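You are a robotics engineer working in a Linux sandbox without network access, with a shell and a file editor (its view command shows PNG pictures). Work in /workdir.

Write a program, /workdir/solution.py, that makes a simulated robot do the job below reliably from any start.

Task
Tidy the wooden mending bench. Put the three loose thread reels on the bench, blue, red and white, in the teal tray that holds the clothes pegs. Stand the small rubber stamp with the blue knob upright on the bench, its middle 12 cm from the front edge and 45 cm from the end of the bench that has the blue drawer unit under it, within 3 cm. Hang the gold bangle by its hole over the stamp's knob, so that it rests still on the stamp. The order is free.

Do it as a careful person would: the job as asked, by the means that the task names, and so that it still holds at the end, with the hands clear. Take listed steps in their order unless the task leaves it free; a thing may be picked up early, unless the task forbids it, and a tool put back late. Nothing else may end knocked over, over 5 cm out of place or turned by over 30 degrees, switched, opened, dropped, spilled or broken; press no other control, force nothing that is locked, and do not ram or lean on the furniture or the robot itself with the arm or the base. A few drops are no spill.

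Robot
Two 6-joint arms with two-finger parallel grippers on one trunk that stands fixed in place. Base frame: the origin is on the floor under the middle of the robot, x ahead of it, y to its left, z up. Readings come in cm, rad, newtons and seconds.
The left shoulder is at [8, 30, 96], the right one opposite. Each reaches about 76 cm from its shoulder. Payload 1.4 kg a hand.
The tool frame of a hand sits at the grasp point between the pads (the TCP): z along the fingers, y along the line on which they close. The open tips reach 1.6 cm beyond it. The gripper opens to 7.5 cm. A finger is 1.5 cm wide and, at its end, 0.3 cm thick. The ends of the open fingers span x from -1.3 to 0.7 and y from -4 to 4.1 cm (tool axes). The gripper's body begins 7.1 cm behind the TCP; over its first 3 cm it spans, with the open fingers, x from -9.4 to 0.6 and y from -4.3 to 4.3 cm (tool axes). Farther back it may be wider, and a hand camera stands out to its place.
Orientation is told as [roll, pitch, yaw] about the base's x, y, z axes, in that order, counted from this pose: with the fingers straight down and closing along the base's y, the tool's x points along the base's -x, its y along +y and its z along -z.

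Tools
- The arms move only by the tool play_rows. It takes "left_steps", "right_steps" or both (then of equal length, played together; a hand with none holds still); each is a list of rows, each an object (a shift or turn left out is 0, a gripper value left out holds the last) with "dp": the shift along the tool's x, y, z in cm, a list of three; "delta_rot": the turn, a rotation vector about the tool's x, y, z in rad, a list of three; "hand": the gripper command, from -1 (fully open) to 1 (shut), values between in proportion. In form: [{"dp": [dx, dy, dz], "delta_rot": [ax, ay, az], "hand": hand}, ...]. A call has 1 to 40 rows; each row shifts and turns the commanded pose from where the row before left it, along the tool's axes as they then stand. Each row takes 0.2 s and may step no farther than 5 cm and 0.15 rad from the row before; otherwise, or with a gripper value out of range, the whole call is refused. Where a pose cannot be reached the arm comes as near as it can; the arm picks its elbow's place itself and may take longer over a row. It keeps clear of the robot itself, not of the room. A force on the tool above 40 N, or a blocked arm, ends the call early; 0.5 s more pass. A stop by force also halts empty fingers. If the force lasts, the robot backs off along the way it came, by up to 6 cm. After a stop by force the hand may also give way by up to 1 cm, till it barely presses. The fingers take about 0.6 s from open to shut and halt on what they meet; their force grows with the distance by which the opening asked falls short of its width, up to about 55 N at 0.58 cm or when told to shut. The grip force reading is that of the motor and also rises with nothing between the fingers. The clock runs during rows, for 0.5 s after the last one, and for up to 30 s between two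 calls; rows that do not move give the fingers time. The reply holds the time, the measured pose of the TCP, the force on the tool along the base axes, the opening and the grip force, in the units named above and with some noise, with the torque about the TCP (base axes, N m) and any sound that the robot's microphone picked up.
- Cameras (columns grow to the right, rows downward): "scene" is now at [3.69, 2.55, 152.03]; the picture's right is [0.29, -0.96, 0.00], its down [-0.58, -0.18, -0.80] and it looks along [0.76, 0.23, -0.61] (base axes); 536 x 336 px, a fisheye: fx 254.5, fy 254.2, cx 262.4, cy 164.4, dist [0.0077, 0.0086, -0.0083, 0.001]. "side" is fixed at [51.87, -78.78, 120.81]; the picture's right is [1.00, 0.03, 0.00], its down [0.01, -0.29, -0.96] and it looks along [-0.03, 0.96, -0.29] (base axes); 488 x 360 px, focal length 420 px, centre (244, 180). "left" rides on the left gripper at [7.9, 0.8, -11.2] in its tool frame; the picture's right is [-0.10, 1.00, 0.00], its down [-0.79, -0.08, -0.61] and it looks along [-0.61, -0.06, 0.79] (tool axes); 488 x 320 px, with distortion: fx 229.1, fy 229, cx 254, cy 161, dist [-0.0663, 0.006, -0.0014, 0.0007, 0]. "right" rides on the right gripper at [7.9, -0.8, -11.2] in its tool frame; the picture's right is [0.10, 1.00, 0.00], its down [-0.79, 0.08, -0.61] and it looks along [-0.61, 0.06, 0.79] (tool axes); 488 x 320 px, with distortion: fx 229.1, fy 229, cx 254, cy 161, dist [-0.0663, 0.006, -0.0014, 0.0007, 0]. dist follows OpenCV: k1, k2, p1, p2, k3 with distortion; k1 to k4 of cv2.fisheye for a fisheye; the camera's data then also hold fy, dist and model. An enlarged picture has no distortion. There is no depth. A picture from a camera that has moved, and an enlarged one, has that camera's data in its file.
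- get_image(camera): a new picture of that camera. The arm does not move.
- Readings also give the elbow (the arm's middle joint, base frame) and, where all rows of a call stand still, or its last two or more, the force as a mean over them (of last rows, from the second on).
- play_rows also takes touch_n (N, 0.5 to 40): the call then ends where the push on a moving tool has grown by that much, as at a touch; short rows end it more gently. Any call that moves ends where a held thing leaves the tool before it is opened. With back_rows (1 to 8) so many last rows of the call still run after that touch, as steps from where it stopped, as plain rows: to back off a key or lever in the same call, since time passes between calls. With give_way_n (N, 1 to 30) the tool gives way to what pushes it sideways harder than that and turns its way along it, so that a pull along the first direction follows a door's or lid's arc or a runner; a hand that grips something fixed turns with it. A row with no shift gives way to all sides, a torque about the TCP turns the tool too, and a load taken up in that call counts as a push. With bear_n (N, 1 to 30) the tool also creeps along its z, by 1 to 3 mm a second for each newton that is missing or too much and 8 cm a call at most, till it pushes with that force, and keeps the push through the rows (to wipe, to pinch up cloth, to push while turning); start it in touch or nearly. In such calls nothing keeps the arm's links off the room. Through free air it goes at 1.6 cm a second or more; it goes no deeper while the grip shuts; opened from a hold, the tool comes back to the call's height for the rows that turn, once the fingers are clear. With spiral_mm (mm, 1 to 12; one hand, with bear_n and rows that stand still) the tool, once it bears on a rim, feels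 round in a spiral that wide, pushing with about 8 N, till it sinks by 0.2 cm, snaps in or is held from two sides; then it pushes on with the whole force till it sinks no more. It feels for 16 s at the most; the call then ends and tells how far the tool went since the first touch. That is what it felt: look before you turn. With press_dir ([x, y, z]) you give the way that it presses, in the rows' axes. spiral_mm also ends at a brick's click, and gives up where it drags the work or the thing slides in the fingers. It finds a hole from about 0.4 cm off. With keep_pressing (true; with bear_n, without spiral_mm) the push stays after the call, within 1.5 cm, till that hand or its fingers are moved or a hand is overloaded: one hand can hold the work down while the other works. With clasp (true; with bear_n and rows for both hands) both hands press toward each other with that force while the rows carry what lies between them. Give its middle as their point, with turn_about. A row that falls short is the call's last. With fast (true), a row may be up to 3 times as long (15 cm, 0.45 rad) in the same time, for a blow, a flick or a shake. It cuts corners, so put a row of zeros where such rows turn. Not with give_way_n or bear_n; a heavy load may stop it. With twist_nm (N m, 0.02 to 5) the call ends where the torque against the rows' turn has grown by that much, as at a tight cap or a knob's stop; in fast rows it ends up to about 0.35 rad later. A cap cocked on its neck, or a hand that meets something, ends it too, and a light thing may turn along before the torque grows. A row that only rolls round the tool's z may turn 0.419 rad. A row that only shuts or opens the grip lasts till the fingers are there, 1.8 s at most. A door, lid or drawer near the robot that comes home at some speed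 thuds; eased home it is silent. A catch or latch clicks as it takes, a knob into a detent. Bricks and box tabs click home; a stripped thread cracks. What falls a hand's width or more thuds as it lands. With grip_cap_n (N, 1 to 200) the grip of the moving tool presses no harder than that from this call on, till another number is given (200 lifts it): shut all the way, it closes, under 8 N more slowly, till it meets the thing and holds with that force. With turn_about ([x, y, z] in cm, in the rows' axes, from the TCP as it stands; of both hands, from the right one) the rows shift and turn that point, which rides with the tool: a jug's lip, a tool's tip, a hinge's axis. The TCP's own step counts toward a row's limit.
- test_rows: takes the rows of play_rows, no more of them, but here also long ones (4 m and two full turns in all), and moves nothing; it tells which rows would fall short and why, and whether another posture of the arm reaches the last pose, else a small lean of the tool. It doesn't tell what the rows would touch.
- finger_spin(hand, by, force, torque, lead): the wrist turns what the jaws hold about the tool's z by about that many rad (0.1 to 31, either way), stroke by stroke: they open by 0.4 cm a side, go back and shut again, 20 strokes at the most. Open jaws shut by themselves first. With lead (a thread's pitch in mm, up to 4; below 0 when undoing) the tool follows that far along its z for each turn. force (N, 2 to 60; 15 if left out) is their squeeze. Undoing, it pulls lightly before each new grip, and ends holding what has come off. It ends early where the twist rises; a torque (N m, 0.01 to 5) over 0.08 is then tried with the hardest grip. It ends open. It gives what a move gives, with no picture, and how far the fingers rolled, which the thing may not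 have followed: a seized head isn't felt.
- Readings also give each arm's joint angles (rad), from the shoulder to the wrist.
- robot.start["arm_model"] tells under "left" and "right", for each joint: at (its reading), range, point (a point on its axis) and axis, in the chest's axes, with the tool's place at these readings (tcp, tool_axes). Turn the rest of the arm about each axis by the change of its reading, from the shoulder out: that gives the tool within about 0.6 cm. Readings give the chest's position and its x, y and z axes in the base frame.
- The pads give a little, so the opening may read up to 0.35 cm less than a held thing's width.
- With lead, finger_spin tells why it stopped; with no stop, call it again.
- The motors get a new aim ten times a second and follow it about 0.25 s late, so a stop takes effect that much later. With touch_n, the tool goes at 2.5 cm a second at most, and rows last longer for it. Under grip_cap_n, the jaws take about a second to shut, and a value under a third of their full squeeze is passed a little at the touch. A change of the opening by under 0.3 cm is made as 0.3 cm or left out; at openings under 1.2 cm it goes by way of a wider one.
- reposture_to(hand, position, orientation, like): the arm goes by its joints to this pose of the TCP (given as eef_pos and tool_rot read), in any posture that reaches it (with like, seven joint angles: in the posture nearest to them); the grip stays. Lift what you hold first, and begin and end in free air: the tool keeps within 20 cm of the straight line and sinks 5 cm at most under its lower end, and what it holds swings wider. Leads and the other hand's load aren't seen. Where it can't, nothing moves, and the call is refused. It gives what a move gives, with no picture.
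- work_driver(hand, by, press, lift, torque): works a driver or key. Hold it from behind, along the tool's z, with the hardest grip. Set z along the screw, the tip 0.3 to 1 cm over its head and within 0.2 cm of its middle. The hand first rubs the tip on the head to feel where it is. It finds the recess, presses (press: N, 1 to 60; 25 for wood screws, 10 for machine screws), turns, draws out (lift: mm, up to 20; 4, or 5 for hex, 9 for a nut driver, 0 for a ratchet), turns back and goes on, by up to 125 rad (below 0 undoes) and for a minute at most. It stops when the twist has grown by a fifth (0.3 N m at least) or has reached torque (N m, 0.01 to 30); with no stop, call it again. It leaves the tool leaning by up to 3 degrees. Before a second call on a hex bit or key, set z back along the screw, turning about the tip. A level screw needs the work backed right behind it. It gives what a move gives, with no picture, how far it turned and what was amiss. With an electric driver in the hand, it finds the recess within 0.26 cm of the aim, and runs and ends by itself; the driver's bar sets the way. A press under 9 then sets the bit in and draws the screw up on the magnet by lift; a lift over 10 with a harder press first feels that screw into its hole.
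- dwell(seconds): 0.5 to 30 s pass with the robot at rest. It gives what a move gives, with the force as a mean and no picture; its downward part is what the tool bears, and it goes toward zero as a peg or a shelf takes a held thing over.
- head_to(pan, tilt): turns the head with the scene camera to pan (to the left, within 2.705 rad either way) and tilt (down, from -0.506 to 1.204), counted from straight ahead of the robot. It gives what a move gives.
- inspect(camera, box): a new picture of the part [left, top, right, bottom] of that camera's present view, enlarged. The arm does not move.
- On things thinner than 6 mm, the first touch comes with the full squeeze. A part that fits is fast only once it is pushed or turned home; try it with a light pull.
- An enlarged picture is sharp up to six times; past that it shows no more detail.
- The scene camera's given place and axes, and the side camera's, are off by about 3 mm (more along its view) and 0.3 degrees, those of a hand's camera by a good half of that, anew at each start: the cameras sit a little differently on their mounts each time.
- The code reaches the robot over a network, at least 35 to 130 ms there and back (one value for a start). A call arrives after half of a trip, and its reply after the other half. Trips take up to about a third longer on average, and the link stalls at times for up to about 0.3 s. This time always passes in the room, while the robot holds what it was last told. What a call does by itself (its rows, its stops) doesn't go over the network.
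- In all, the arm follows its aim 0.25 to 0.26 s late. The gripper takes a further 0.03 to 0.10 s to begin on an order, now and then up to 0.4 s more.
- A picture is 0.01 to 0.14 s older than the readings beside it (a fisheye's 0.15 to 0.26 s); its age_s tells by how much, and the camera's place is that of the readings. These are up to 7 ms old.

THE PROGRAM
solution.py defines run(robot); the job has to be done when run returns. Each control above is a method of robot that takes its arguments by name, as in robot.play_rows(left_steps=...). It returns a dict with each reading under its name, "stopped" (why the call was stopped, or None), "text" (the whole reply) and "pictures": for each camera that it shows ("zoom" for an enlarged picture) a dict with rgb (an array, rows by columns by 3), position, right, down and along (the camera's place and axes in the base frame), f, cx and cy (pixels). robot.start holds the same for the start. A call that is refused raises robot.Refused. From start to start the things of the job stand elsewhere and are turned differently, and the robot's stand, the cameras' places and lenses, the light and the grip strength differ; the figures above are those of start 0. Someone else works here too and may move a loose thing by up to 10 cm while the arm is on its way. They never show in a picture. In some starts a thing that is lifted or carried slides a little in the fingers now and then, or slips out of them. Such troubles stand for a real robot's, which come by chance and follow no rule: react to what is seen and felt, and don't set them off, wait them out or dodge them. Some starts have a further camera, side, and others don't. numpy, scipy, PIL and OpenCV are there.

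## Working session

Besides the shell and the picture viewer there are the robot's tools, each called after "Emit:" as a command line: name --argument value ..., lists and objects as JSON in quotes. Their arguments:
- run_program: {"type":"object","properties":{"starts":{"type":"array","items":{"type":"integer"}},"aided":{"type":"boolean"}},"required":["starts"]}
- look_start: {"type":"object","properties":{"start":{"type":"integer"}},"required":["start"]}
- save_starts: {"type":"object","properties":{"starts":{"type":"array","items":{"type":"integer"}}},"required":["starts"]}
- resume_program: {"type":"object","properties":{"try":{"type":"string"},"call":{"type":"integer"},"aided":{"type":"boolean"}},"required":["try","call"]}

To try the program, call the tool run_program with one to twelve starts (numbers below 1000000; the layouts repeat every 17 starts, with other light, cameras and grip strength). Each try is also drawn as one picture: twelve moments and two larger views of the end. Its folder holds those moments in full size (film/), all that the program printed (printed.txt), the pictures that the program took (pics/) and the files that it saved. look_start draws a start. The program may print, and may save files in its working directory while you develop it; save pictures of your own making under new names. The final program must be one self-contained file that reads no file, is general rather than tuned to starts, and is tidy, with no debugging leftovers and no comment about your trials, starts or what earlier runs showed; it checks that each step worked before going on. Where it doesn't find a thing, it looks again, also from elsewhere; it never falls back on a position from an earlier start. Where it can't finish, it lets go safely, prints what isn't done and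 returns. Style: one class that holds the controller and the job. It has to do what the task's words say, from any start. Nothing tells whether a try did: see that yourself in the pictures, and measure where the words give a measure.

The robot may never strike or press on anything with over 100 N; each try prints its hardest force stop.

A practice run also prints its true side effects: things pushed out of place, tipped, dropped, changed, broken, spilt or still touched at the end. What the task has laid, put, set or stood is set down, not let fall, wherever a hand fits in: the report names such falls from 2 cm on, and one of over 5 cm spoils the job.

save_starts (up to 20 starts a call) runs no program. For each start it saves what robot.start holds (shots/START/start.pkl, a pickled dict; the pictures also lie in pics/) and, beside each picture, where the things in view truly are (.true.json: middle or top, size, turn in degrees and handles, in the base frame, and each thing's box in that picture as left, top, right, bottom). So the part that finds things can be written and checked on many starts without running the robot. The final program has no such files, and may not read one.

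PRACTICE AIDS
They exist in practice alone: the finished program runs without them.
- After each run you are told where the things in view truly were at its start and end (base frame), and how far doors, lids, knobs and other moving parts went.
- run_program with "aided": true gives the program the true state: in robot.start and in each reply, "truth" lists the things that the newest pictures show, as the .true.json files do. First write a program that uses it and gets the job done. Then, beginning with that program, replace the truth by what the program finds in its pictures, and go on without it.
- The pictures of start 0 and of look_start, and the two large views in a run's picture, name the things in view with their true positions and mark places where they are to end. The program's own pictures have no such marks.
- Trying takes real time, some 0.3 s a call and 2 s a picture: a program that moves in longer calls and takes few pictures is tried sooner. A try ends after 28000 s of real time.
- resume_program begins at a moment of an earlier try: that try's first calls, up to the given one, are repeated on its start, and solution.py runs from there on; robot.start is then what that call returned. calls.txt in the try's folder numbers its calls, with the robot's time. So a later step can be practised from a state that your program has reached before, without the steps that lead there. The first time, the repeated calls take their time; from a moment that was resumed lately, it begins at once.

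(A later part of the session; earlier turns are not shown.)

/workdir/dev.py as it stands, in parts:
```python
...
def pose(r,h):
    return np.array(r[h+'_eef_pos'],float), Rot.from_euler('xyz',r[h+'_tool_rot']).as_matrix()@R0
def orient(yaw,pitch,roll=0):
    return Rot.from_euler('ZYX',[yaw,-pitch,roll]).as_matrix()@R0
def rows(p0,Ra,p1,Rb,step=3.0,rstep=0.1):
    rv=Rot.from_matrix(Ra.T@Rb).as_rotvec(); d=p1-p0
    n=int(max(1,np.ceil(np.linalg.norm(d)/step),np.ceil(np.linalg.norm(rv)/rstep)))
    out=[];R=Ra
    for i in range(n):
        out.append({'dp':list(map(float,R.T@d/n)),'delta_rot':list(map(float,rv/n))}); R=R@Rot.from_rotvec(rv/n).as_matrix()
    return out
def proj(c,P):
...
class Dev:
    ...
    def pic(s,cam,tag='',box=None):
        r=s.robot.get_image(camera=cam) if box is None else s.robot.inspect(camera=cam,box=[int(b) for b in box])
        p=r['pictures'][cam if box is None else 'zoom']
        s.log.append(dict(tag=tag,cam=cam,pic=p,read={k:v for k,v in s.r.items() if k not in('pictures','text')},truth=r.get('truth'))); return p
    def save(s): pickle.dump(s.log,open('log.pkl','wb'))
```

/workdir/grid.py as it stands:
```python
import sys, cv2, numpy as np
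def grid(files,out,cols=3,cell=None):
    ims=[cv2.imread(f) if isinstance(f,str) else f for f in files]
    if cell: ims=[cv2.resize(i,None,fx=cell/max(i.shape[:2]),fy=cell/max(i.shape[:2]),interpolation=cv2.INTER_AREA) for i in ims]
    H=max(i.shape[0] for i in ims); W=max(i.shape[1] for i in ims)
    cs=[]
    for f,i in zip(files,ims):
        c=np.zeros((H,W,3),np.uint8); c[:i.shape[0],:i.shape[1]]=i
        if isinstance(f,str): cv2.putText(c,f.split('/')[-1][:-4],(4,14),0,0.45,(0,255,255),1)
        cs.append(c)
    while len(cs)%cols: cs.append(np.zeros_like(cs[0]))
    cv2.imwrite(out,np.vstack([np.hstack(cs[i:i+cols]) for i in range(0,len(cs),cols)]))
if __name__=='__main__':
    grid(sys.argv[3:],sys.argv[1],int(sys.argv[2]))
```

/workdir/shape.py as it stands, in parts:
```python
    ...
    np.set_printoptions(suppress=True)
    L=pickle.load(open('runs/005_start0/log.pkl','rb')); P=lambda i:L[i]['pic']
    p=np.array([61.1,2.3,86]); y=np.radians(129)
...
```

View /workdir/v/a.png

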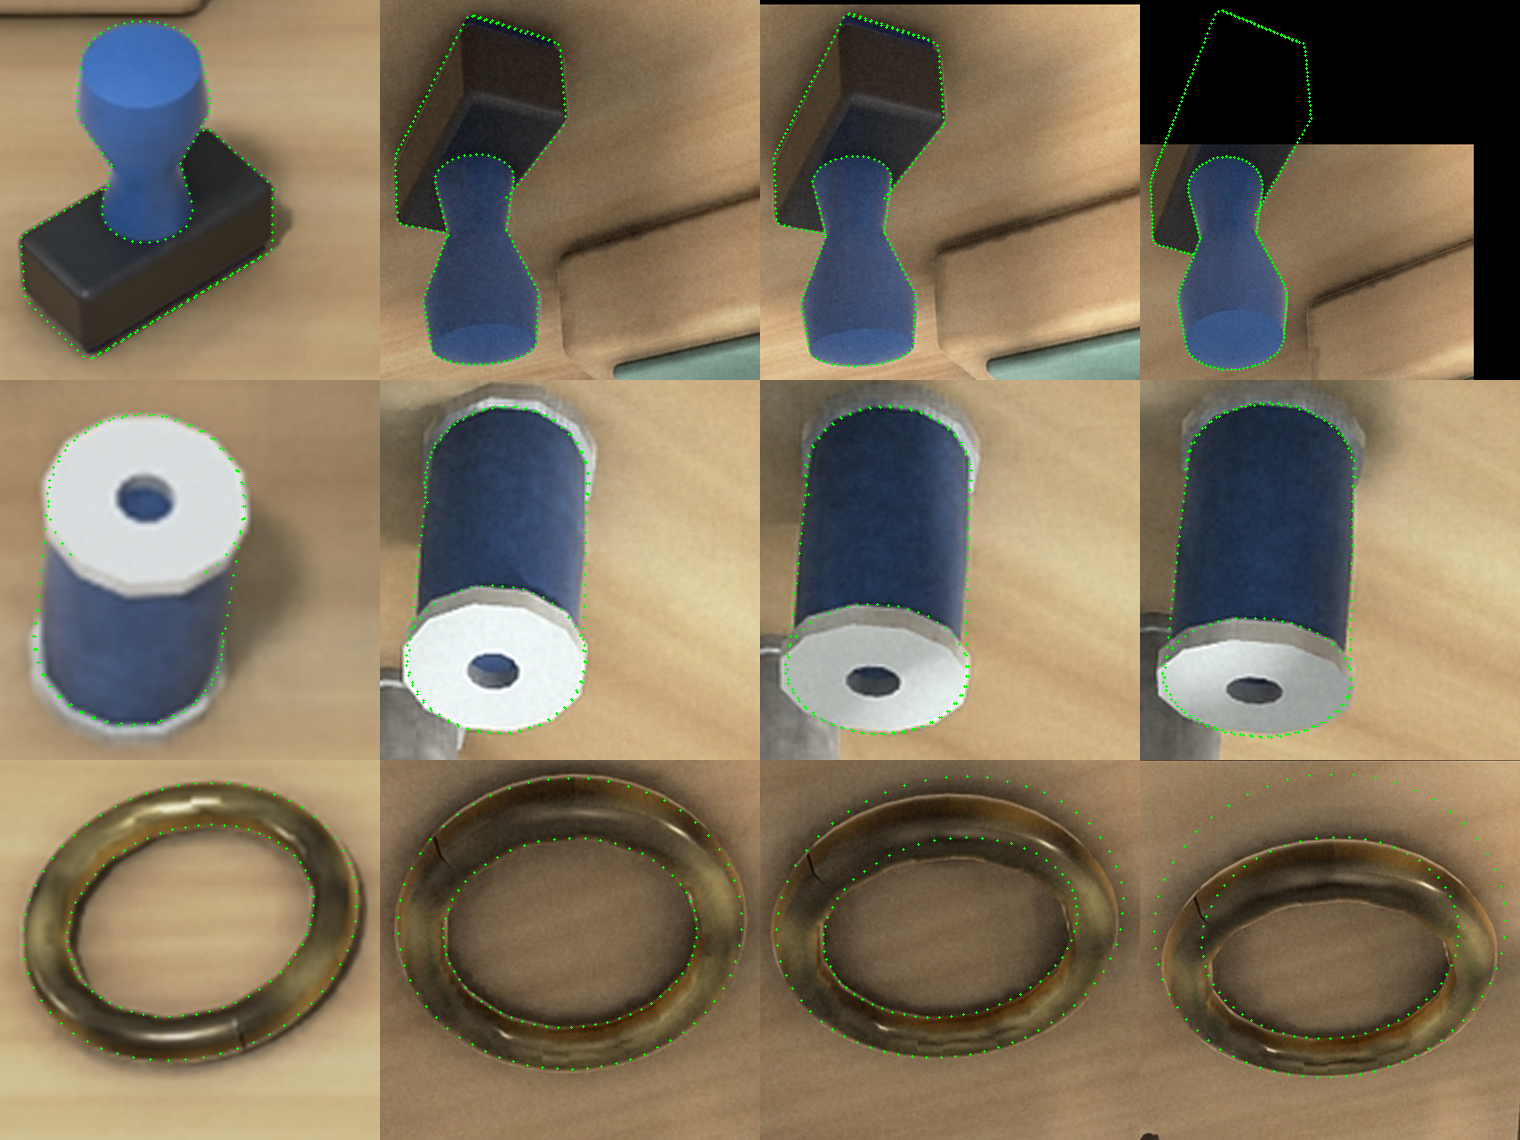

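```bash
cd /workdir; cat >> dev.py <<'E'

def ik(model,chest,P,Rs):
    P=np.atleast_2d(P)-chest; N=len(P); use=[i for i,a in enumerate(model['axis']) if any(a)]
    at=np.array(model['at'])[use]; lim=np.array(model['range'])[use]; pt=np.array(model['point'])[use]; ax=np.array(model['axis'])[use]; ax/=np.linalg.norm(ax,axis=1)[:,None]
    M=Rot.from_matrix(np.array(model['tool_axes']).T); tcp=np.array(model['tcp']); G=Rot.from_matrix(np.array(Rs).reshape(-1,3,3))
    q=np.tile(at,(N,1)); q[:,0]+=ax[0,2]*np.arctan2(P[:,1]-pt[0,1],P[:,0]-pt[0,0])
    for it in range(25):
        R=Rot.identity(N); t=np.zeros((N,3)); A=[];O=[]
        for i in range(6):
            A.append(R.apply(ax[i])); O.append(R.apply(pt[i])+t); R=R*Rot.from_rotvec(np.outer(q[:,i]-at[i],ax[i])); t=O[-1]-R.apply(pt[i])
        p=R.apply(tcp)+t; e=np.c_[P-p,20*(G*(R*M).inv()).as_rotvec()]
        J=np.stack([np.c_[np.cross(a,p-o),20*a] for a,o in zip(A,O)],2)
        dq=np.linalg.solve(J.transpose(0,2,1)@J+2*np.eye(6),(J.transpose(0,2,1)@e[...,None]))[...,0]
        q=np.clip(q+np.clip(dq,-.4,.4),lim[:,0],lim[:,1])
    return q,np.linalg.norm(e,axis=1),np.minimum(q-lim[:,0],lim[:,1]-q).min(1)
class Dev2(Dev):
    def things(s,r=None):
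        T=(r or s.robot.get_image(camera='scene'))['truth']; return T['things'] if isinstance(T,dict) else T
    def mv(s,h,p,R=None,hand=None,step=3.0,tol=None,say='',**k):
        for i in range(1 if tol is None else 4):
            q,Q=pose(s.r,h); R=Q if R is None else R; p=np.array(p,float)
            if i and np.abs(p-q).max()<tol: break
            rs=rows(q,Q,p,R,step)
            if hand is not None:
                for x in rs: x['hand']=hand
            s.r=r=s.robot.play_rows(**{h+'_steps':rs},**k); q,Q=pose(r,h)
            print(' ',say,h[0],p.round(1),'err',(q-p).round(2),Rot.from_matrix(Q@R.T).as_rotvec().round(3),r['stopped'] or '','F',r[h+'_force'],'w',r[h+'_grip_width'],r[h+'_grasp_force'],[x for x in r['text'].split('\n') if 'sound' in x or 'heard' in x] or '')
            if r['stopped']: break
        return r
    def grip(s,h,w,**k):
        s.r=r=s.robot.play_rows(**{h+'_steps':[{'hand':1-2*w/7.5}]},**k); print('  grip',w,'->',r[h+'_grip_width'],r[h+'_grasp_force'],r['stopped'],r[h+'_eef_pos'])
    def look(s,h,P,tag,w=75):
        q,Q=pose(s.r,h); c=dict(s.robot.start['pictures'][h]); q0,Q0=pose(s.robot.start,h); D=Q@Q0.T
        c['position']=q+D@(c['position']-q0)
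        for k in('right','down','along'): c[k]=D@c[k]
        u=np.clip(proj(c,P)[0],[w*1.52,w],[488-w*1.52,320-w]); s.pic(h,tag,[u[0]-w*1.52,u[1]-w,u[0]+w*1.52,u[1]+w]); s.log[-1]['P']=P
    def pitch(s,h,Ps,lo=0.52):
        y0=30 if h=='left' else -30
        for th in np.arange(lo,0.95,0.04):
            q,e,m=ik(s.robot.start['arm_model'][h],np.array(s.r['chest position']),np.array(Ps),[orient(np.arctan2(P[1]-y0,P[0]-6),th) for P in Ps])
            if e.max()<.1 and q[:,2].min()>.62 and m.min()>.05: return th
        return th
E
cat > solution.py <<'E'
import sys; sys.path.insert(0,'/workdir')
from dev import *
def run(robot):
    d=Dev2(robot)
    try: job(d,robot)
    finally: d.save()
def job(d,robot):
    A=lambda *a:np.array(a,float); Z=A(0,0,1)
    yaw=lambda h,P:np.arctan2(P[1]-(30 if h=='left' else -30),P[0]-6)
    park={'left':([25,42,105],orient(0.5,0.3)),'right':([25,-45,105],orient(-0.5,0.3))}
    for h in park: d.mv(h,pose(d.r,h)[0]+10*Z); d.mv(h,*park[h])
    d.r=robot.head_to(pan=0,tilt=0.9)
    sc=d.pic('scene','all'); T=d.things(d.log[-1])
    get=lambda T,n:[t for t in T if n in t['name'] and 'centre' in t]
    d.pic('scene','area',[175,100,375,220]); d.pic('scene','edge',[85,110,245,230])
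    tray=A(*get(T,'peg tray')[0]['centre'])
    for t in get(T,'stamp')+get(T,'bangle')+get(T,'reel')[:1]+get(T,'peg tray'):
        u=proj(sc,A(*t['centre']))[0]; d.pic('scene',t['name'],[u[0]-45,u[1]-45,u[0]+45,u[1]+45])
    def say(T): print([(t['name'][-5:],t['centre'],t.get('tilt')) for t in get(T,'reel')+get(T,'stamp')+get(T,'bangle')])
    def pick(h,P,G,R,w,tag):
        back=A(*R[:2,2],0); back/=np.linalg.norm(back)
        d.mv(h,G+9*Z-3*back,R,hand=1-2*w/7.5,say='over')
        d.mv(h,G+4.5*Z-2*back,R,say='hover',tol=.5); d.look(h,P,tag+' hover')
        d.mv(h,G,R,say='at',tol=.2,step=1.5); d.look(h,P,tag+' at')
    spots=[tray+A(1.7,6.5,0),tray+A(1.7,-2.5,0),tray+A(-1.8,6.5,0)]
    h='right'; d.mv(h,[33,-25,100],orient(.2,.5))
    for k,t in enumerate(sorted(get(T,'reel'),key=lambda t:np.hypot(t['centre'][0]-6,t['centre'][1]+30))):
        P=A(*t['centre']); G=P+0.8*Z; th=d.pitch(h,[G,G+6*Z]); R=orient(yaw(h,G),th); print('REEL',P,th)
        pick(h,P,G,R,5,'reel')
        d.grip(h,0,grip_cap_n=20); d.mv(h,G+7*Z,R,say='lift'); d.look(h,pose(d.r,h)[0]-.8*Z,'reel held')
        S=spots[k].copy(); S[2]=87.4+2.8; R=orient(yaw(h,S),th)
        d.mv(h,S+5*Z,R,say='carry'); d.mv(h,S+2*Z,R,say='down',tol=.4)
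        d.look(h,S,'reel tray',110)
        d.mv(h,S-2*Z,R,say='touch',step=.5,touch_n=4)
        d.grip(h,4.2); d.mv(h,S+8*Z,R,say='up')
    d.mv(h,*park[h]); d.pic('scene','area2',[175,100,375,220]); T=d.things(d.log[-1]); say(T)
    h='left'; d.mv(h,[35,28,103],orient(0,.5))
    t=get(T,'stamp')[0]; P=A(*t['centre']); G=P+1.9*Z; th=d.pitch(h,[G,G+6*Z]); R=orient(yaw(h,G),th); print('STAMP',P,th)
    pick(h,P,G,R,5.5,'stamp'); d.grip(h,0,grip_cap_n=20); d.mv(h,G+4*Z,R,say='lift'); d.look(h,pose(d.r,h)[0]-1.9*Z,'stamp held',90)
    S=A(tray[0],tray[1]+27,G[2]); R=orient(yaw(h,S),th); d.mv(h,S+3*Z,R,say='carry')
    for i in range(9): d.mv(h,pose(d.r,h)[0]*A(0,0,1)+A(S[0],S[1],-.6),R,say='step')
    d.grip(h,5.5); d.mv(h,S+9*Z,R,say='up'); d.mv(h,*park[h]); d.pic('scene','area3',[175,100,375,220]); T=d.things(d.log[-1]); say(T)
    P=A(*get(T,'bangle')[0]['centre']); S=A(*get(T,'stamp')[0]['centre'])
    th=d.pitch(h,[P+A(0,3,.7),P+6*Z,S+8*Z]); y=yaw(h,P); R=orient(y,th); side=A(-np.sin(y),np.cos(y),0); roll=Rot.from_rotvec(-0.2*A(np.cos(y),np.sin(y),0)).as_matrix(); R=roll@R
    G=P+3.2*side+A(0,0,-.5+2.6)-1.6*R[:,2]-1.4*Z; print('RING',P,th,G)
    d.mv(h,[35,28,103],orient(0,.5)); pick(h,P,G+.6*Z,R,3,'ring')
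    d.mv(h,G-2*Z,R,say='touch',step=.5,touch_n=4); d.look(h,P,'ring touch')
    d.grip(h,0,grip_cap_n=25); q,Q=pose(d.r,h); off=Q.T@(P-q); d.mv(h,q+10*Z,R,say='lift',tol=.6); q,Q=pose(d.r,h); d.look(h,q+Q@off,'ring held')
    R=Rot.from_euler('z',yaw(h,S)-y).as_matrix()@R; C=A(S[0],S[1],86+3.1); G=C-R@off
    d.mv(h,G+7*Z,R,say='carry',tol=.3); d.look(h,S+2*Z,'ring over',110)
    d.mv(h,G+3*Z,R,say='down',tol=.25,step=1); d.look(h,S,'ring down',110)
    d.mv(h,G-2*Z,R,say='touch',step=.5,touch_n=4); d.look(h,S,'ring on',110)
    d.grip(h,1.8); d.mv(h,pose(d.r,h)[0]+9*Z+R[:,1]*1.5,R,say='up',step=1.5); d.mv(h,*park[h]); d.pic('scene','area4',[175,100,375,220]); say(d.things(d.log[-1]))
    u=proj(sc,S)[0]; d.pic('scene','done',[u[0]-45,u[1]-45,u[0]+45,u[1]+45])
E
```

```text
(no output)
```

Emit:
run_program --starts '[0]' --aided true

```text
start 0: the program crashed; ended at 8 s after 8 calls; force stops 0; side effects: none; picture: runs/006_start0/film.png
truly, at the start (base frame, cm): thread reel middle [50.3, -4.7, 88.0], turned 132.0 degrees; teal peg tray top [50.0, -22.0, 86.4], turned -90.0 degrees; thread reel middle [41.7, 3.0, 88.0], turned -177.0 degrees; thread reel middle [44.1, -6.6, 88.0], turned -163.0 degrees; self-inking stamp middle [61.1, 2.3, 89.8], turned 129.0 degrees; mending bench top [58.0, -28.0, 86.0], turned -180.0 degrees; bangle middle [47.4, 18.5, 86.5], turned -154.0 degrees; denim pocket middle [51.7, 31.7, 86.1], its own corners [[59.1, 39.0, 86.1], [45.4, 39.4, 86.1], [44.6, 24.7, 86.1], [58.4, 24.3, 86.1]], 100% lying open; peg jaw middle [46.1, -26.8, 86.9], turned to -0.0 degrees (shut 0.0, open 20.0); clothes peg middle [47.1, -26.5, 86.9], turned -90.0 degrees; peg jaw middle [49.6, -26.8, 86.9], turned to -0.0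 degrees (shut 0.0, open 20.0); peg jaw middle [46.1, -17.8, 86.9], turned to -0.0 degrees (shut 0.0, open 20.0); soap end middle [49.0, -38.0, 86.5], turned -150.0 degrees; clothes peg middle [50.6, -26.5, 86.9], turned -90.0 degrees; clothes peg middle [47.1, -17.5, 86.9], turned -90.0 degrees; peg tray middle [50.0, -22.0, 88.0], turned -90.0 degrees
truly, at the end (base frame, cm): thread reel middle [50.3, -4.7, 88.0], turned 132.0 degrees; teal peg tray top [50.0, -22.0, 86.4], turned -90.0 degrees; thread reel middle [41.7, 3.0, 88.0], turned -177.0 degrees; thread reel middle [44.1, -6.6, 88.0], turned -163.0 degrees; self-inking stamp middle [61.1, 2.3, 89.8], turned 129.0 degrees; mending bench top [58.0, -28.0, 86.0], turned -180.0 degrees; bangle middle [47.4, 18.5, 86.5], turned -154.0 degrees; soap end middle [49.0, -44.0, 86.5], turned -90.0 degrees; soap end middle [49.0, -38.0, 86.5], turned -150.0 degrees; peg jaw middle [46.1, -26.8, 86.9], turned to -0.0 degrees (shut 0.0, open 20.0); clothes peg middle [47.1, -26.5, 86.9], turned -90.0 degrees; denim pocket middle [51.7, 31.7, 86.1], its own corners [[59.1, 39.0, 86.1], [45.4, 39.4, 86.1], [44.6, 24.7, 86.1], [58.4, 24.3, 86.1]], 100% lying open; soap end middle [55.0, -44.0, 86.5], turned -120.0 degrees; peg jaw middle [49.6, -26.8, 86.9], turned to -0.0 degrees (shut 0.0, open 20.0); soap end middle [55.0, -38.0, 86.5], turned -180.0 degrees; clothes peg middle [50.6, -26.5, 86.9], turned -90.0 degrees
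truly, parts that move: peg jaw turns from 0 (shut) to 20 (open) degrees: -0 at the start, -0 to -0 on the way, -0 at the end; peg jaw turns from 0 (shut) to 20 (open) degrees: -0 at the start, -0 to -0 on the way, -0 at the end; peg jaw turns from 0 (shut) to 20 (open) degrees: -0 at the start, -0 to -0 on the way, -0 at the end; peg jaw turns from 0 (shut) to 20 (open) degrees: -0 at the start, -0 to -0 on the way, -0 at the end; peg jaw turns from 0 (shut) to 20 (open) degrees: -0 at the start, -0 to -0 on the way, -0 at the end
   l [39.7 29.8 98.6] err [ 0.    0.02 -0.44] [0.    0.011 0.   ]  F [-1.6, -0.3, -2.5] w 7.5 0.1 
   l [ 25.  42. 105.] err [0.13 0.2  0.42] [ 0.012 -0.013  0.008]  F [3.0, 1.9, 2.5] w 7.5 0.0 
   r [ 30.6 -29.8  98.4] err [-0.21 -0.05 -0.44] [-0.     0.013 -0.002]  F [-1.8, 1.0, -3.0] w 7.5 0.1 
   r [ 25. -45. 105.] err [ 0.03  0.06 -0.07] [ 0.006  0.    -0.005]  F [-0.5, 2.1, -3.1] w 7.5 0.1 
Traceback (most recent call last):
  File "solution.py", line 5, in run
    try: job(d,robot)
         ~~~^^^^^^^^^
  File "solution.py", line 16, in job
    tray=A(*get(T,'peg tray')[0]['centre'])
            ~~~~~~~~~~~~~~~~~^^^
IndexError: list index out of range
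```

```bash
cd /workdir; sed -i "s/tray=A(\*get(T,'peg tray')\[0\]\['centre'\])/tray=A(*[t for t in T if t['name']=='teal peg tray'][0]['top'])/; s/+get(T,'peg tray'):/+[dict(name='tray',centre=tray)]:/" solution.py
```

```text
(no output)
```

Emit:
run_program --starts '[0]' --aided true

```text
start 0: the program ran to its end; ended at 116 s after 116 calls; force stops 0; side effects: none; picture: runs/007_start0/film.png
truly, at the start (base frame, cm): thread reel middle [50.3, -4.7, 88.0], turned 132.0 degrees; teal peg tray top [50.0, -22.0, 86.4], turned -90.0 degrees; thread reel middle [41.7, 3.0, 88.0], turned -177.0 degrees; thread reel middle [44.1, -6.6, 88.0], turned -163.0 degrees; self-inking stamp middle [61.1, 2.3, 89.8], turned 129.0 degrees; mending bench top [58.0, -28.0, 86.0], turned -180.0 degrees; bangle middle [47.4, 18.5, 86.5], turned -154.0 degrees; denim pocket middle [51.7, 31.7, 86.1], its own corners [[59.1, 39.0, 86.1], [45.4, 39.4, 86.1], [44.6, 24.7, 86.1], [58.4, 24.3, 86.1]], 100% lying open; peg jaw middle [46.1, -26.8, 86.9], turned to -0.0 degrees (shut 0.0, open 20.0); clothes peg middle [47.1, -26.5, 86.9], turned -90.0 degrees; peg jaw middle [49.6, -26.8, 86.9], turned to -0.0 degrees (shut 0.0, open 20.0); peg jaw middle [46.1, -17.8, 86.9], turned to -0.0 degrees (shut 0.0, open 20.0); soap end middle [49.0, -38.0, 86.5], turned -150.0 degrees; clothes peg middle [50.6, -26.5, 86.9], turned -90.0 degrees; clothes peg middle [47.1, -17.5, 86.9], turned -90.0 degrees; peg tray middle [50.0, -22.0, 88.0], turned -90.0 degrees
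truly, at the end (base frame, cm): thread reel middle [47.8, -14.6, 88.4], turned 101.0 degrees; teal peg tray top [50.0, -22.0, 86.4], turned -90.0 degrees; thread reel middle [51.4, -24.5, 88.4], turned 134.0 degrees; thread reel middle [52.2, -15.4, 89.4], turned -178.0 degrees; self-inking stamp middle [50.4, 5.0, 89.8], turned 126.0 degrees; mending bench top [58.0, -28.0, 86.0], turned -180.0 degrees; bangle middle [49.2, 5.6, 88.4], turned 170.0 degrees; soap end middle [49.0, -44.0, 86.5], turned -90.0 degrees; soap end middle [49.0, -38.0, 86.5], turned -150.0 degrees; peg jaw middle [46.1, -26.8, 86.9], turned to -0.0 degrees (shut 0.0, open 20.0); denim pocket middle [51.7, 31.7, 86.1], its own corners [[59.1, 39.0, 86.1], [45.4, 39.4, 86.1], [44.6, 24.7, 86.1], [58.4, 24.3, 86.1]], 100% lying open; clothes peg middle [47.1, -26.5, 86.9], turned -90.0 degrees; peg jaw middle [49.2, -26.8, 86.9], turned to -0.0 degrees (shut 0.0, open 20.0); soap end middle [55.0, -44.0, 86.5], turned -120.0 degrees; clothes peg middle [50.2, -26.4, 86.9], turned -86.0 degrees; soap end middle [55.0, -38.0, 86.5], turned -180.0 degrees
truly, parts that move: peg jaw turns from 0 (shut) to 20 (open) degrees: -0 at the start, -0 to -0 on the way, -0 at the end; peg jaw turns from 0 (shut) to 20 (open) degrees: -0 at the start, -0 to -0 on the way, -0 at the end; peg jaw turns from 0 (shut) to 20 (open) degrees: -0 at the start, -0 to -0 on the way, -0 at the end; peg jaw turns from 0 (shut) to 20 (open) degrees: -0 at the start, -0 to -0 on the way, -0 at the end; peg jaw turns from 0 (shut) to 20 (open) degrees: -0 at the start, -0 to -0 on the way, -0 at the end; peg jaw turns from 0 (shut) to 20 (open) degrees: -0 at the start, -0 to -0 on the way, -0 at the end; peg jaw turns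 from 0 (shut) to 20 (open) degrees: -0 at the start, -0 to -0 on the way, -0 at the end; peg jaw turns from 0 (shut) to 20 (open) degrees: -0 at the start, -0 to -0 on the way, -0 at the end
47 22.06182712 88.56083292]
   l [ 35.  28. 103.] err [-0.23  0.07  0.45] [-0.008 -0.005 -0.006]  F [-1.0, 1.2, 1.3] w 5.53 0.1 
  over l [45.1 23.8 98.2] err [ 0.08 -0.07 -0.25] [0.006 0.009 0.004]  F [-2.9, -1.3, -1.6] w 2.99 0.1 
  hover l [45.9 23.2 93.7] err [0.37 0.36 0.45] [ 0.004 -0.012  0.004]  F [1.4, 0.0, 2.4] w 2.99 0.0 
  at l [47.6 22.1 89.2] err [-0.13 -0.26 -0.04] [-0.001 -0.004 -0.01 ]  F [0.6, 1.5, 2.9] w 2.99 0.0 
  at l [47.6 22.1 89.2] err [-0.29 -0.08 -0.38] [-0.002  0.01  -0.005]  F [-5.4, 0.5, -0.7] w 2.99 0.0 
  at l [47.6 22.1 89.2] err [ 0.14 -0.07 -0.02] [-0.002 -0.001 -0.004]  F [3.0, -1.2, 0.6] w 2.99 0.0 
  touch l [47.6 22.1 86.6] err [ 0.25 -0.12  1.2 ] [-0.005 -0.008 -0.002] stopped in row 6 (left hand): the force on the tool changed by as much as was asked; the commanded pose now lies on the row's line, as far along as the tool got F [-1.7, 0.4, -1.1] w 2.99 0.0 
  grip 0 -> 0.87 26.5 None [47.6, 22.02, 87.69]
  lift l [47.6 22.  97.7] err [-0.12  0.05 -0.97] [-0.     0.026  0.007]  F [-2.5, 0.0, -4.0] w 0.87 26.3 
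  lift l [47.6 22.  97.7] err [ 0.01 -0.07  0.13] [ 0.001  0.001 -0.001]  F [5.4, 0.7, 0.2] w 0.87 25.9 
  carry l [51.4  8.4 97.3] err [-0.07  0.24  1.12] [ 0.001 -0.03  -0.004]  F [-8.9, 4.1, -3.9] w 0.87 26.6 
  carry l [51.4  8.4 97.3] err [ 0.07  0.09 -0.01] [0.005 0.001 0.002]  F [-10.2, 3.7, -4.7] w 0.87 25.9 
  down l [51.4  8.4 93.3] err [ 0.24 -0.09  0.4 ] [ 0.003 -0.002  0.002]  F [2.2, 0.0, 2.4] w 0.87 25.8 
  down l [51.4  8.4 93.3] err [ 0.02  0.03 -0.4 ] [0.003 0.005 0.001]  F [7.5, -3.0, 2.3] w 0.87 25.8 
  down l [51.4  8.4 93.3] err [-0.02  0.02 -0.54] [0.    0.006 0.001]  F [9.4, -3.7, 1.6] w 0.87 26.6 
  down l [51.4  8.4 93.3] err [-0.26  0.09 -0.61] [0.004 0.019 0.   ]  F [-1.4, 0.9, -2.8] w 0.87 25.8 
  touch l [51.4  8.4 88.3] err [-0.19  0.1   4.3 ] [ 0.004  0.014 -0.001] stopped in row 2 (left hand): the force on the tool changed by as much as was asked; the commanded pose now lies on the row's line, as far along as the tool got F [-1.2, 0.6, 0.0] w 0.87 25.6 
  grip 1.8 -> 1.77 0.1 None [51.16, 8.46, 92.61]
  up l [ 51.9   9.7 101.3] err [-0.1  -0.13  0.43] [ 0.001 -0.002  0.002]  F [-13.3, 3.3, -5.6] w 1.77 0.1 
   l [ 25.  42. 105.] err [ 0.55  0.17 -0.29] [-0.001 -0.003 -0.002]  F [1.1, -2.1, 0.1] w 1.77 0.0 
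[(' reel', [47.8, -14.6, 88.4], 66), (' reel', [51.4, -24.5, 88.4], 66), (' reel', [52.2, -15.4, 89.4], 0), ('stamp', [50.4, 5.0, 89.8], 0), ('angle', [49.2, 5.6, 88.4], 29)]
```

```bash
cd /workdir; sed 's/stopped in row \([0-9]*\).*as the tool got/STOP row \1/' runs/007_start0/printed.txt | cut -c1-150 | sed -n '6,75p'
```

```text
REEL [44.1 -6.6 88. ] 0.52
  over r [41.5 -8.2 97.8] err [ 0.04 -0.5  -0.29] [-0.002  0.007 -0.014]  F [-6.1, -3.4, -3.3] w 5.0 0.0 
  hover r [42.4 -7.6 93.3] err [0.09 0.27 0.5 ] [ 0.002 -0.011  0.009]  F [0.6, 0.2, 2.3] w 5.0 0.0 
  hover r [42.4 -7.6 93.3] err [-0.03  0.14  0.03] [-0.    -0.003  0.003]  F [1.3, 0.4, 1.7] w 5.0 0.1 
  at r [44.1 -6.6 88.8] err [-0.13 -0.03  0.02] [-0.001 -0.001  0.001]  F [0.5, -0.5, 1.6] w 5.0 0.0 
  grip 0 -> 2.55 15.7 None [43.99, -6.64, 88.69]
  lift r [44.1 -6.6 95.8] err [-0.08 -0.15 -1.2 ] [-0.014  0.026  0.001]  F [-3.6, -1.7, -2.8] w 2.55 16.6 
  carry r [ 51.7 -15.5  95.2] err [0.17 0.05 0.95] [ 0.008 -0.019  0.004]  F [-7.2, -2.2, -2.6] w 2.55 16.0 
  down r [ 51.7 -15.5  92.2] err [ 0.   -0.01  0.47] [ 0.005 -0.003 -0.001]  F [0.5, 0.2, 1.9] w 2.55 16.4 
  down r [ 51.7 -15.5  92.2] err [-0.07 -0.01 -0.09] [ 0.005 -0.003 -0.001]  F [0.5, 0.8, 1.9] w 2.53 15.8 
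  touch r [ 51.7 -15.5  88.2] err [0.08 0.03 1.9 ] [ 0.002 -0.007 -0.007] STOP row 6 F [-1.1, -0.5, -0.3] w 2.53 16.6 
  grip 4.2 -> 4.23 0.1 None [51.59, -15.5, 90.17]
  up r [ 51.7 -15.5  98.2] err [-0.01 -0.01 -1.24] [-0.007  0.022 -0.   ]  F [-2.0, -0.6, -3.0] w 4.23 0.1 
REEL [41.7  3.  88. ] 0.52
  over r [39.5  1.  97.8] err [-0.05 -0.1   0.55] [-0.003 -0.003  0.003]  F [-2.1, -1.2, -2.4] w 5.03 0.0 
  hover r [40.2  1.6 93.3] err [0.05 0.19 1.16] [ 0.014 -0.02   0.002]  F [-2.3, -3.4, 0.4] w 5.03 0.1 
  hover r [40.2  1.6 93.3] err [ 0.03  0.01 -0.09] [ 0.001 -0.004 -0.004]  F [3.6, 3.5, 2.3] w 5.03 0.1 
  at r [41.7  3.  88.8] err [-0.14  0.02 -0.14] [-0.003  0.001 -0.002]  F [-3.1, -3.9, 0.9] w 5.03 0.1 
  grip 0 -> 2.6 16.6 None [41.64, 3.11, 88.44]
  lift r [41.7  3.  95.8] err [-0.1  -0.15 -1.13] [-0.016  0.02  -0.002]  F [-1.5, -0.8, -3.2] w 2.6 16.2 
  carry r [ 51.7 -24.5  95.2] err [ 0.02 -0.07  0.9 ] [ 0.008 -0.02  -0.001]  F [4.1, 1.4, 1.5] w 2.53 16.6 
  down r [ 51.7 -24.5  92.2] err [0.18 0.03 0.22] [ 0.004 -0.003  0.001]  F [1.5, -1.0, 0.9] w 2.53 16.3 
  touch r [ 51.7 -24.5  88.2] err [0.51 0.02 1.54] [ 0.002 -0.016 -0.001] STOP row 9 F [-3.9, -0.8, -0.4] w 2.53 16.2 
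  grip 4.2 -> 4.23 0.1 None [51.78, -24.55, 89.75]
  up r [ 51.7 -24.5  98.2] err [ 0.06  0.21 -0.91] [-0.003  0.023  0.002]  F [0.0, -0.4, -2.3] w 4.23 0.1 
REEL [50.3 -4.7 88. ] 0.52
  over r [47.7 -6.2 97.8] err [-0.11 -0.27  1.11] [ 0.006 -0.029 -0.007]  F [-5.1, -3.3, -2.2] w 5.03 0.1 
  hover r [48.6 -5.7 93.3] err [0.24 0.18 0.44] [-0.001 -0.009  0.   ]  F [0.2, -0.2, 2.2] w 5.03 0.1 
  at r [50.3 -4.7 88.8] err [-0.19 -0.07 -0.35] [-0.005  0.013  0.002]  F [-3.0, -0.4, 1.9] w 5.03 0.2 
  at r [50.3 -4.7 88.8] err [ 0.04  0.1  -0.29] [0.002 0.001 0.002]  F [2.2, 1.1, 1.3] w 5.03 0.2 
  at r [50.3 -4.7 88.8] err [ 0.03  0.08 -0.27] [0.001 0.002 0.002]  F [1.9, 1.4, -0.4] w 5.03 0.1 
  at r [50.3 -4.7 88.8] err [-0.06 -0.06 -0.28] [-0.001  0.006  0.   ]  F [4.3, 2.8, -0.5] w 5.03 0.0 
  grip 0 -> 2.55 16.7 None [50.23, -4.76, 88.54]
  lift r [50.3 -4.7 95.8] err [-0.17 -0.06 -0.45] [-0.006  0.01   0.003]  F [-2.0, -1.4, -2.7] w 2.55 16.2 
  carry r [ 48.2 -15.5  95.2] err [0.1  0.06 0.46] [-0.001 -0.006 -0.004]  F [3.8, 1.3, 0.9] w 2.55 15.9 
  down r [ 48.2 -15.5  92.2] err [0.04 0.04 0.81] [ 0.01  -0.017  0.001]  F [-0.6, 0.5, 1.4] w 2.55 15.9 
  down r [ 48.2 -15.5  92.2] err [-0.03  0.08  0.03] [ 0.004 -0.005  0.001]  F [-1.8, 0.2, 1.1] w 2.55 16.4 
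  touch r [ 48.2 -15.5  88.2] err [-0.1  -0.03  4.07] [0.001 0.004 0.001] STOP row 1 F [0.1, 0.6, -0.7] w 2.55 16.4 
  grip 4.2 -> 4.25 0.0 None [48.09, -15.49, 92.26]
  up r [ 48.2 -15.5  98.2] err [-0.09  0.05 -0.87] [-0.004  0.023  0.001]  F [-4.0, -0.4, -3.2] w 4.25 0.0 
   r [ 25. -45. 105.] err [-0.16  0.09  0.24] [-0.005 -0.018 -0.004]  F [-3.5, 3.2, -5.9] w 4.25 0.0 
[(' reel', [47.8, -14.6, 88.4], 66), (' reel', [51.4, -24.5, 88.4], 66), (' reel', [52.2, -15.4, 89.4], 0), ('stamp', [61.1, 2.3, 89.8], 0), ('angle',
   l [ 35.  28. 103.] err [-0.11 -0.01  0.2 ] [-0.003 -0.006 -0.001]  F [-2.3, 0.6, -0.3] w 7.5 0.0 
STAMP [61.1  2.3 89.8] 0.8000000000000003
  over l [ 58.4   3.6 100.7] err [0.24 0.45 0.2 ] [-0.002 -0.003  0.018]  F [-13.1, 6.8, -5.8] w 5.51 0.0 
  hover l [59.3  3.2 96.2] err [-0.03 -0.11  0.26] [ 0.002  0.    -0.004]  F [-5.4, 4.4, -1.0] w 5.51 0.1 
  at l [61.1  2.3 91.7] err [-0.13 -0.11  0.04] [-0.    -0.001 -0.005]  F [0.1, 0.3, 1.8] w 5.51 0.3 
  grip 0 -> 3.04 15.7 None [60.98, 2.16, 91.48]
  lift l [61.1  2.3 95.7] err [-0.2   0.04 -0.65] [ 0.006  0.009 -0.006]  F [-4.6, 2.3, -2.2] w 3.04 16.0 
  carry l [50.   5.  94.7] err [ 0.15 -0.01 -0.6 ] [0.008 0.021 0.004]  F [8.6, -3.9, 0.4] w 3.04 16.2 
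  step l [50.   5.  93.5] err [-0.1   0.08 -0.15] [0.002 0.006 0.002]  F [5.0, -1.2, 1.8] w 3.04 16.1 
  step l [50.   5.  92.8] err [-0.02  0.03  0.3 ] [-0.005 -0.004  0.002]  F [2.6, -0.5, -0.7] w 3.04 16.0 
  step l [50.   5.  92.4] err [ 0.02 -0.01  0.45] [-0.005 -0.012 -0.001]  F [0.5, 0.1, 0.0] w 3.04 16.3 
  step l [50.   5.  92.3] err [ 0.   -0.05  0.22] [-0.003 -0.008  0.   ]  F [-1.2, 1.0, 0.7] w 3.04 16.1 
  step l [50.   5.  91.9] err [ 0.04 -0.08  0.01] [-0.    -0.001 -0.003]  F [-4.6, 2.8, -0.1] w 3.04 15.9 
  step l [50.   5.  91.3] err [ 0.01 -0.07  0.28] [-0.001 -0.003 -0.003]  F [0.8, 1.1, 1.6] w 3.04 16.6 
  step l [50.  5. 91.] err [ 0.18 -0.18  0.33] [-0.006 -0.011 -0.001]  F [-6.5, 4.4, -0.7] w 3.04 16.4 
  step l [50.   5.  90.7] err [ 0.29 -0.09  0.6 ] [-0.01  -0.014 -0.001]  F [0.5, -0.1, 4.5] w 3.04 16.4 
  step l [50.   5.  90.7] err [ 0.24 -0.19  0.58] [-0.01  -0.014  0.   ]  F [-3.3, 1.7, 3.6] w 3.03 16.7 
  grip 5.5 -> 5.53 0.1 None [50.09, 4.91, 90.35]
  up l [ 50.    5.  100.7] err [-0.19  0.29 -1.98] [0.023 0.038 0.005]  F [-2.3, 1.0, -3.8] w 5.53 0.1 
   l [ 25.  42. 105.] err [-0.26 -0.13  0.09] [-0.006 -0.018  0.003]  F [0.1, -1.6, -1.2] w 5.53 0.0 
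[(' reel', [47.8, -14.6, 88.4], 66), (' reel', [51.4, -24.5, 88.4], 66), (' reel', [52.2, -15.4, 89.4], 0), ('stamp', [50.3, 5.0, 89.8], 0), ('angle',
RING [47.4 18.5 86.5] 0.52 [47.56428647 22.06182712 88.56083292]
   l [ 35.  28. 103.] err [-0.23  0.07  0.45] [-0.008 -0.005 -0.006]  F [-1.0, 1.2, 1.3] w 5.53 0.1 
  over l [45.1 23.8 98.2] err [ 0.08 -0.07 -0.25] [0.006 0.009 0.004]  F [-2.9, -1.3, -1.6] w 2.99 0.1 
  hover l [45.9 23.2 93.7] err [0.37 0.36 0.45] [ 0.004 -0.012  0.004]  F [1.4, 0.0, 2.4] w 2.99 0.0 
  at l [47.6 22.1 89.2] err [-0.13 -0.26 -0.04] [-0.001 -0.004 -0.01 ]  F [0.6, 1.5, 2.9] w 2.99 0.0 
  at l [47.6 22.1 89.2] err [-0.29 -0.08 -0.38] [-0.002  0.01  -0.005]  F [-5.4, 0.5, -0.7] w 2.99 0.0 
  at l [47.6 22.1 89.2] err [ 0.14 -0.07 -0.02] [-0.002 -0.001 -0.004]  F [3.0, -1.2, 0.6] w 2.99 0.0 
```

```bash
cd /workdir; cat > showlog.py <<'E'
import sys,pickle,cv2,numpy as np
from grid import grid
L=pickle.load(open(sys.argv[1]+'/log.pkl','rb')); keys=sys.argv[4:]
ims=[]
for i,l in enumerate(L):
    if any(k in l['tag'] for k in keys):
        im=l['pic']['rgb'][:,:,::-1].copy()
        if im.shape[0]>400: im=im[108:428,24:512].copy()
        cv2.putText(im,f"{i} {l['tag']}",(4,16),0,.6,(0,255,255),2); ims.append(im)
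grid(ims,'v/a.png',int(sys.argv[2]),int(sys.argv[3]))
E
python3 showlog.py runs/007_start0 4 400 " at" held "reel tray" "ring " done area2
```

```text
(no output)
```

View /workdir/v/a.png

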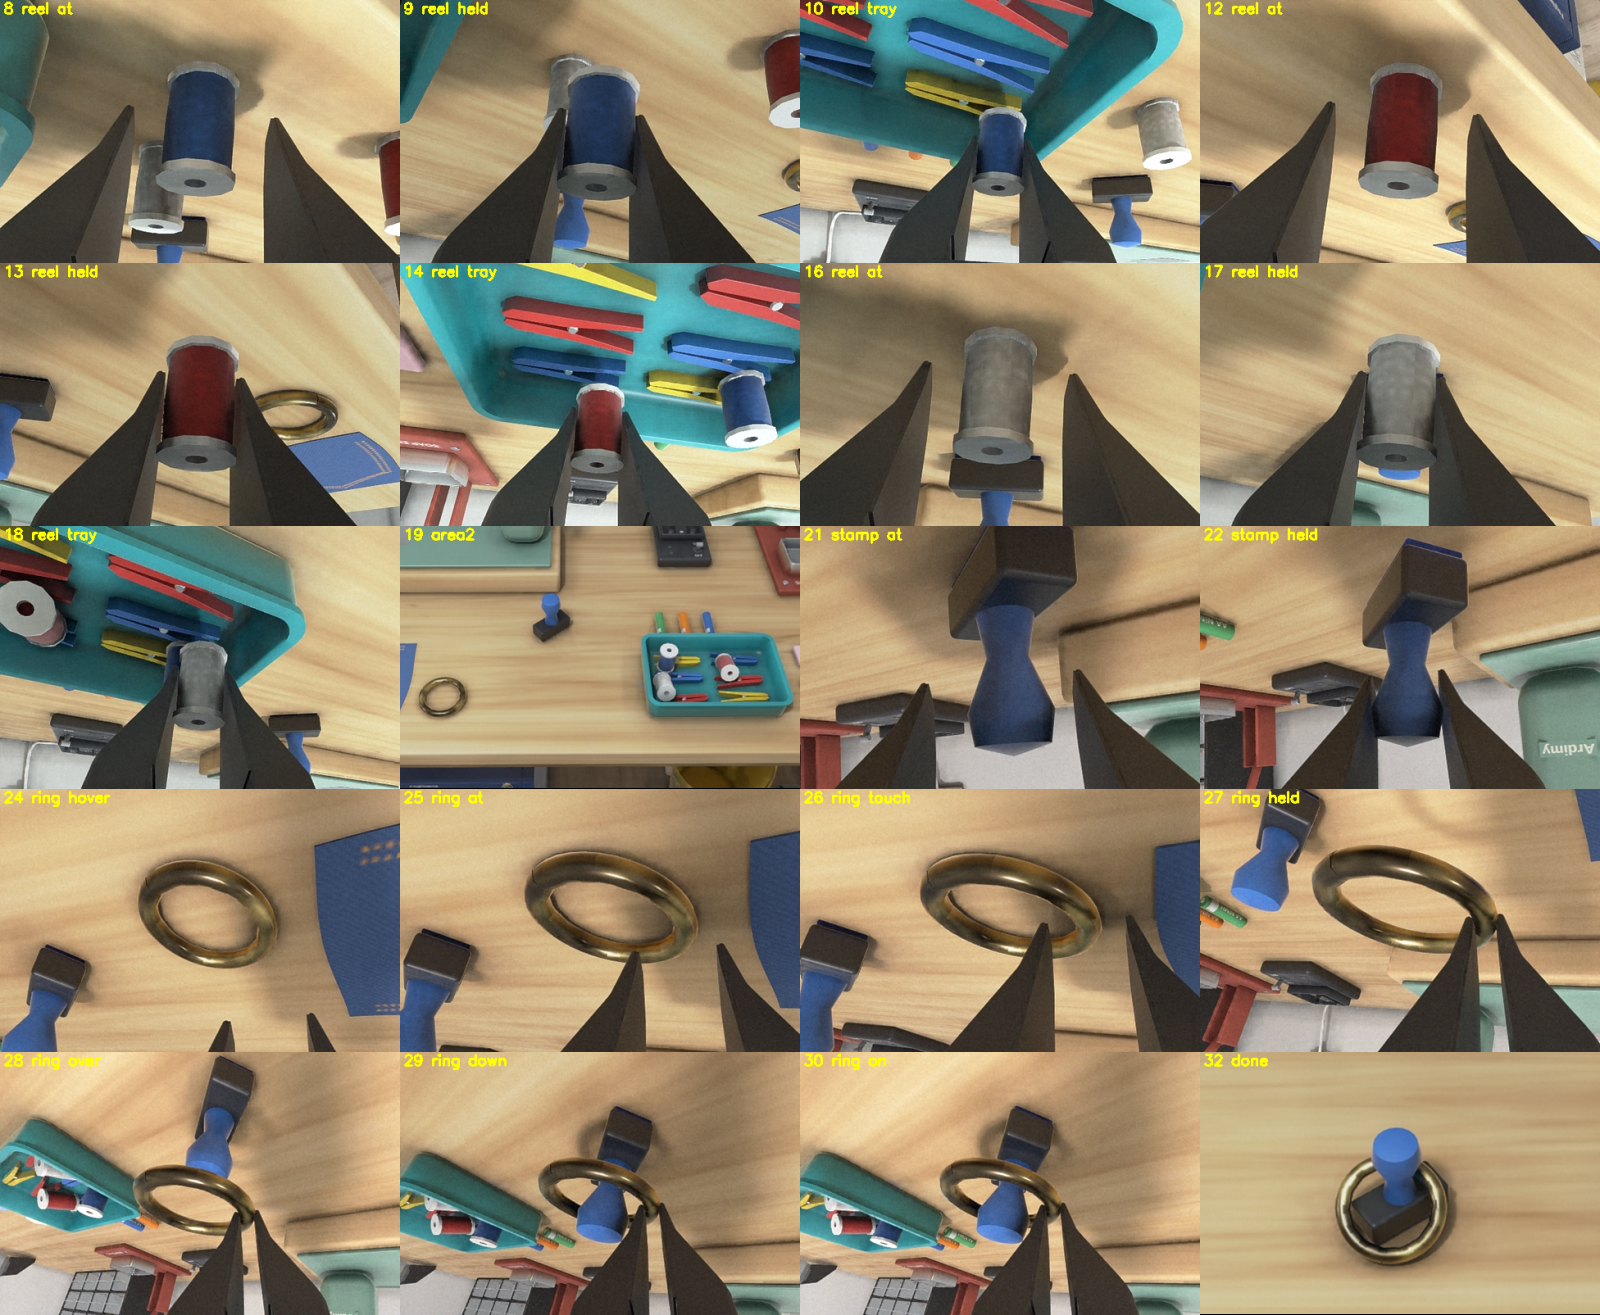

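```bash
cd /workdir; python3 - <<'E'
s=open('dev.py').read()
s+='''
class Dev3(Dev2):
    def mv(s,h,p,R=None,hand=None,step=3.0,tol=None,say='',n=3,**k):
        p=np.array(p,float)
        for i in range(1 if tol is None else n):
            q,Q=pose(s.r,h); c,C=s.cmd[h]; R=C if R is None else R
            if i and np.abs(p-q).max()<tol: break
            aim=p if i==0 else c+p-q
            rs=rows(c,C,aim,R,step)
            if hand is not None:
                for x in rs: x['hand']=hand
            s.r=r=s.robot.play_rows(**{h+'_steps':rs},**k); q,Q=pose(r,h); s.cmd[h]=(aim,R) if not r['stopped'] else (q,Q)
            s.moves.append((h,aim,R,r[h+'_eef_pos'],r[h+'_tool_rot'],r[h+'_joint angles'],r['stopped']))
            print(' ',say,h[0],p.round(1),'err',(q-p).round(2),Rot.from_matrix(Q@R.T).as_rotvec().round(3),r['stopped'] or '','F',r[h+'_force'],'w',r[h+'_grip_width'],r[h+'_grasp_force'],[x for x in r['text'].split('\\n') if not x.startswith(('left','right','che','head','clock'))] or '')
            if r['stopped']: break
        return r
    moves=[]
    def save(s): pickle.dump(s.log,open('log.pkl','wb')); pickle.dump(s.moves,open('moves.pkl','wb'))
'''
open('dev.py','w').write(s)
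s=open('solution.py').read()
s=s.replace('Dev2','Dev3')
s=s.replace("""d.look(h,P,tag+' hover')
""","""d.look(h,P,tag+' hover')
        c=[A(*t['centre']) for t in get(d.things(d.log[-1]),{'ring':'bangle'}.get(tag,tag))]
        if not c or min(np.linalg.norm(x-P) for x in c)>.3:
            print('MOVED',tag,P,c); d.pic('scene','moved',[175,100,375,220]); say(d.things(d.log[-1])); raise SystemExit
""")
s=s.replace("d.mv(h,S-2*Z,R,say='touch',step=.5,touch_n=4)","d.mv(h,S-.3*Z,R,say='touch',step=1,tol=.3,n=2)")
s=s.replace("for i in range(9): d.mv(h,pose(d.r,h)[0]*A(0,0,1)+A(S[0],S[1],-.6),R,say='step')","d.mv(h,S-.6*Z,R,say='touch',step=1,tol=.3,n=2)")
s=s.replace("d.mv(h,G-2*Z,R,say='touch',step=.5,touch_n=4); d.look(h,P,'ring touch')","d.mv(h,G-1.1*Z,R,say='touch',step=1,tol=.2,n=2); d.look(h,P,'ring touch')")
s=s.replace("d.mv(h,G-2*Z,R,say='touch',step=.5,touch_n=4); d.look(h,S,'ring on',110)","d.mv(h,G-.3*Z,R,say='touch',step=1,tol=.2,n=2); d.look(h,S,'ring on',110)")
s=s.replace("    finally: d.save()","    except SystemExit: pass\n    finally: d.save()")
s=s.replace("tray+A(1.7,6.5,0),tray+A(1.7,-2.5,0),tray+A(-1.8,6.5,0)","tray+A(3.5,6.3,0),tray+A(0,-2.7,0),tray+A(-3.5,6.3,0)")
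open('solution.py','w').write(s)
E
cp solution.py aided1.py
```

```text
(no output)
```

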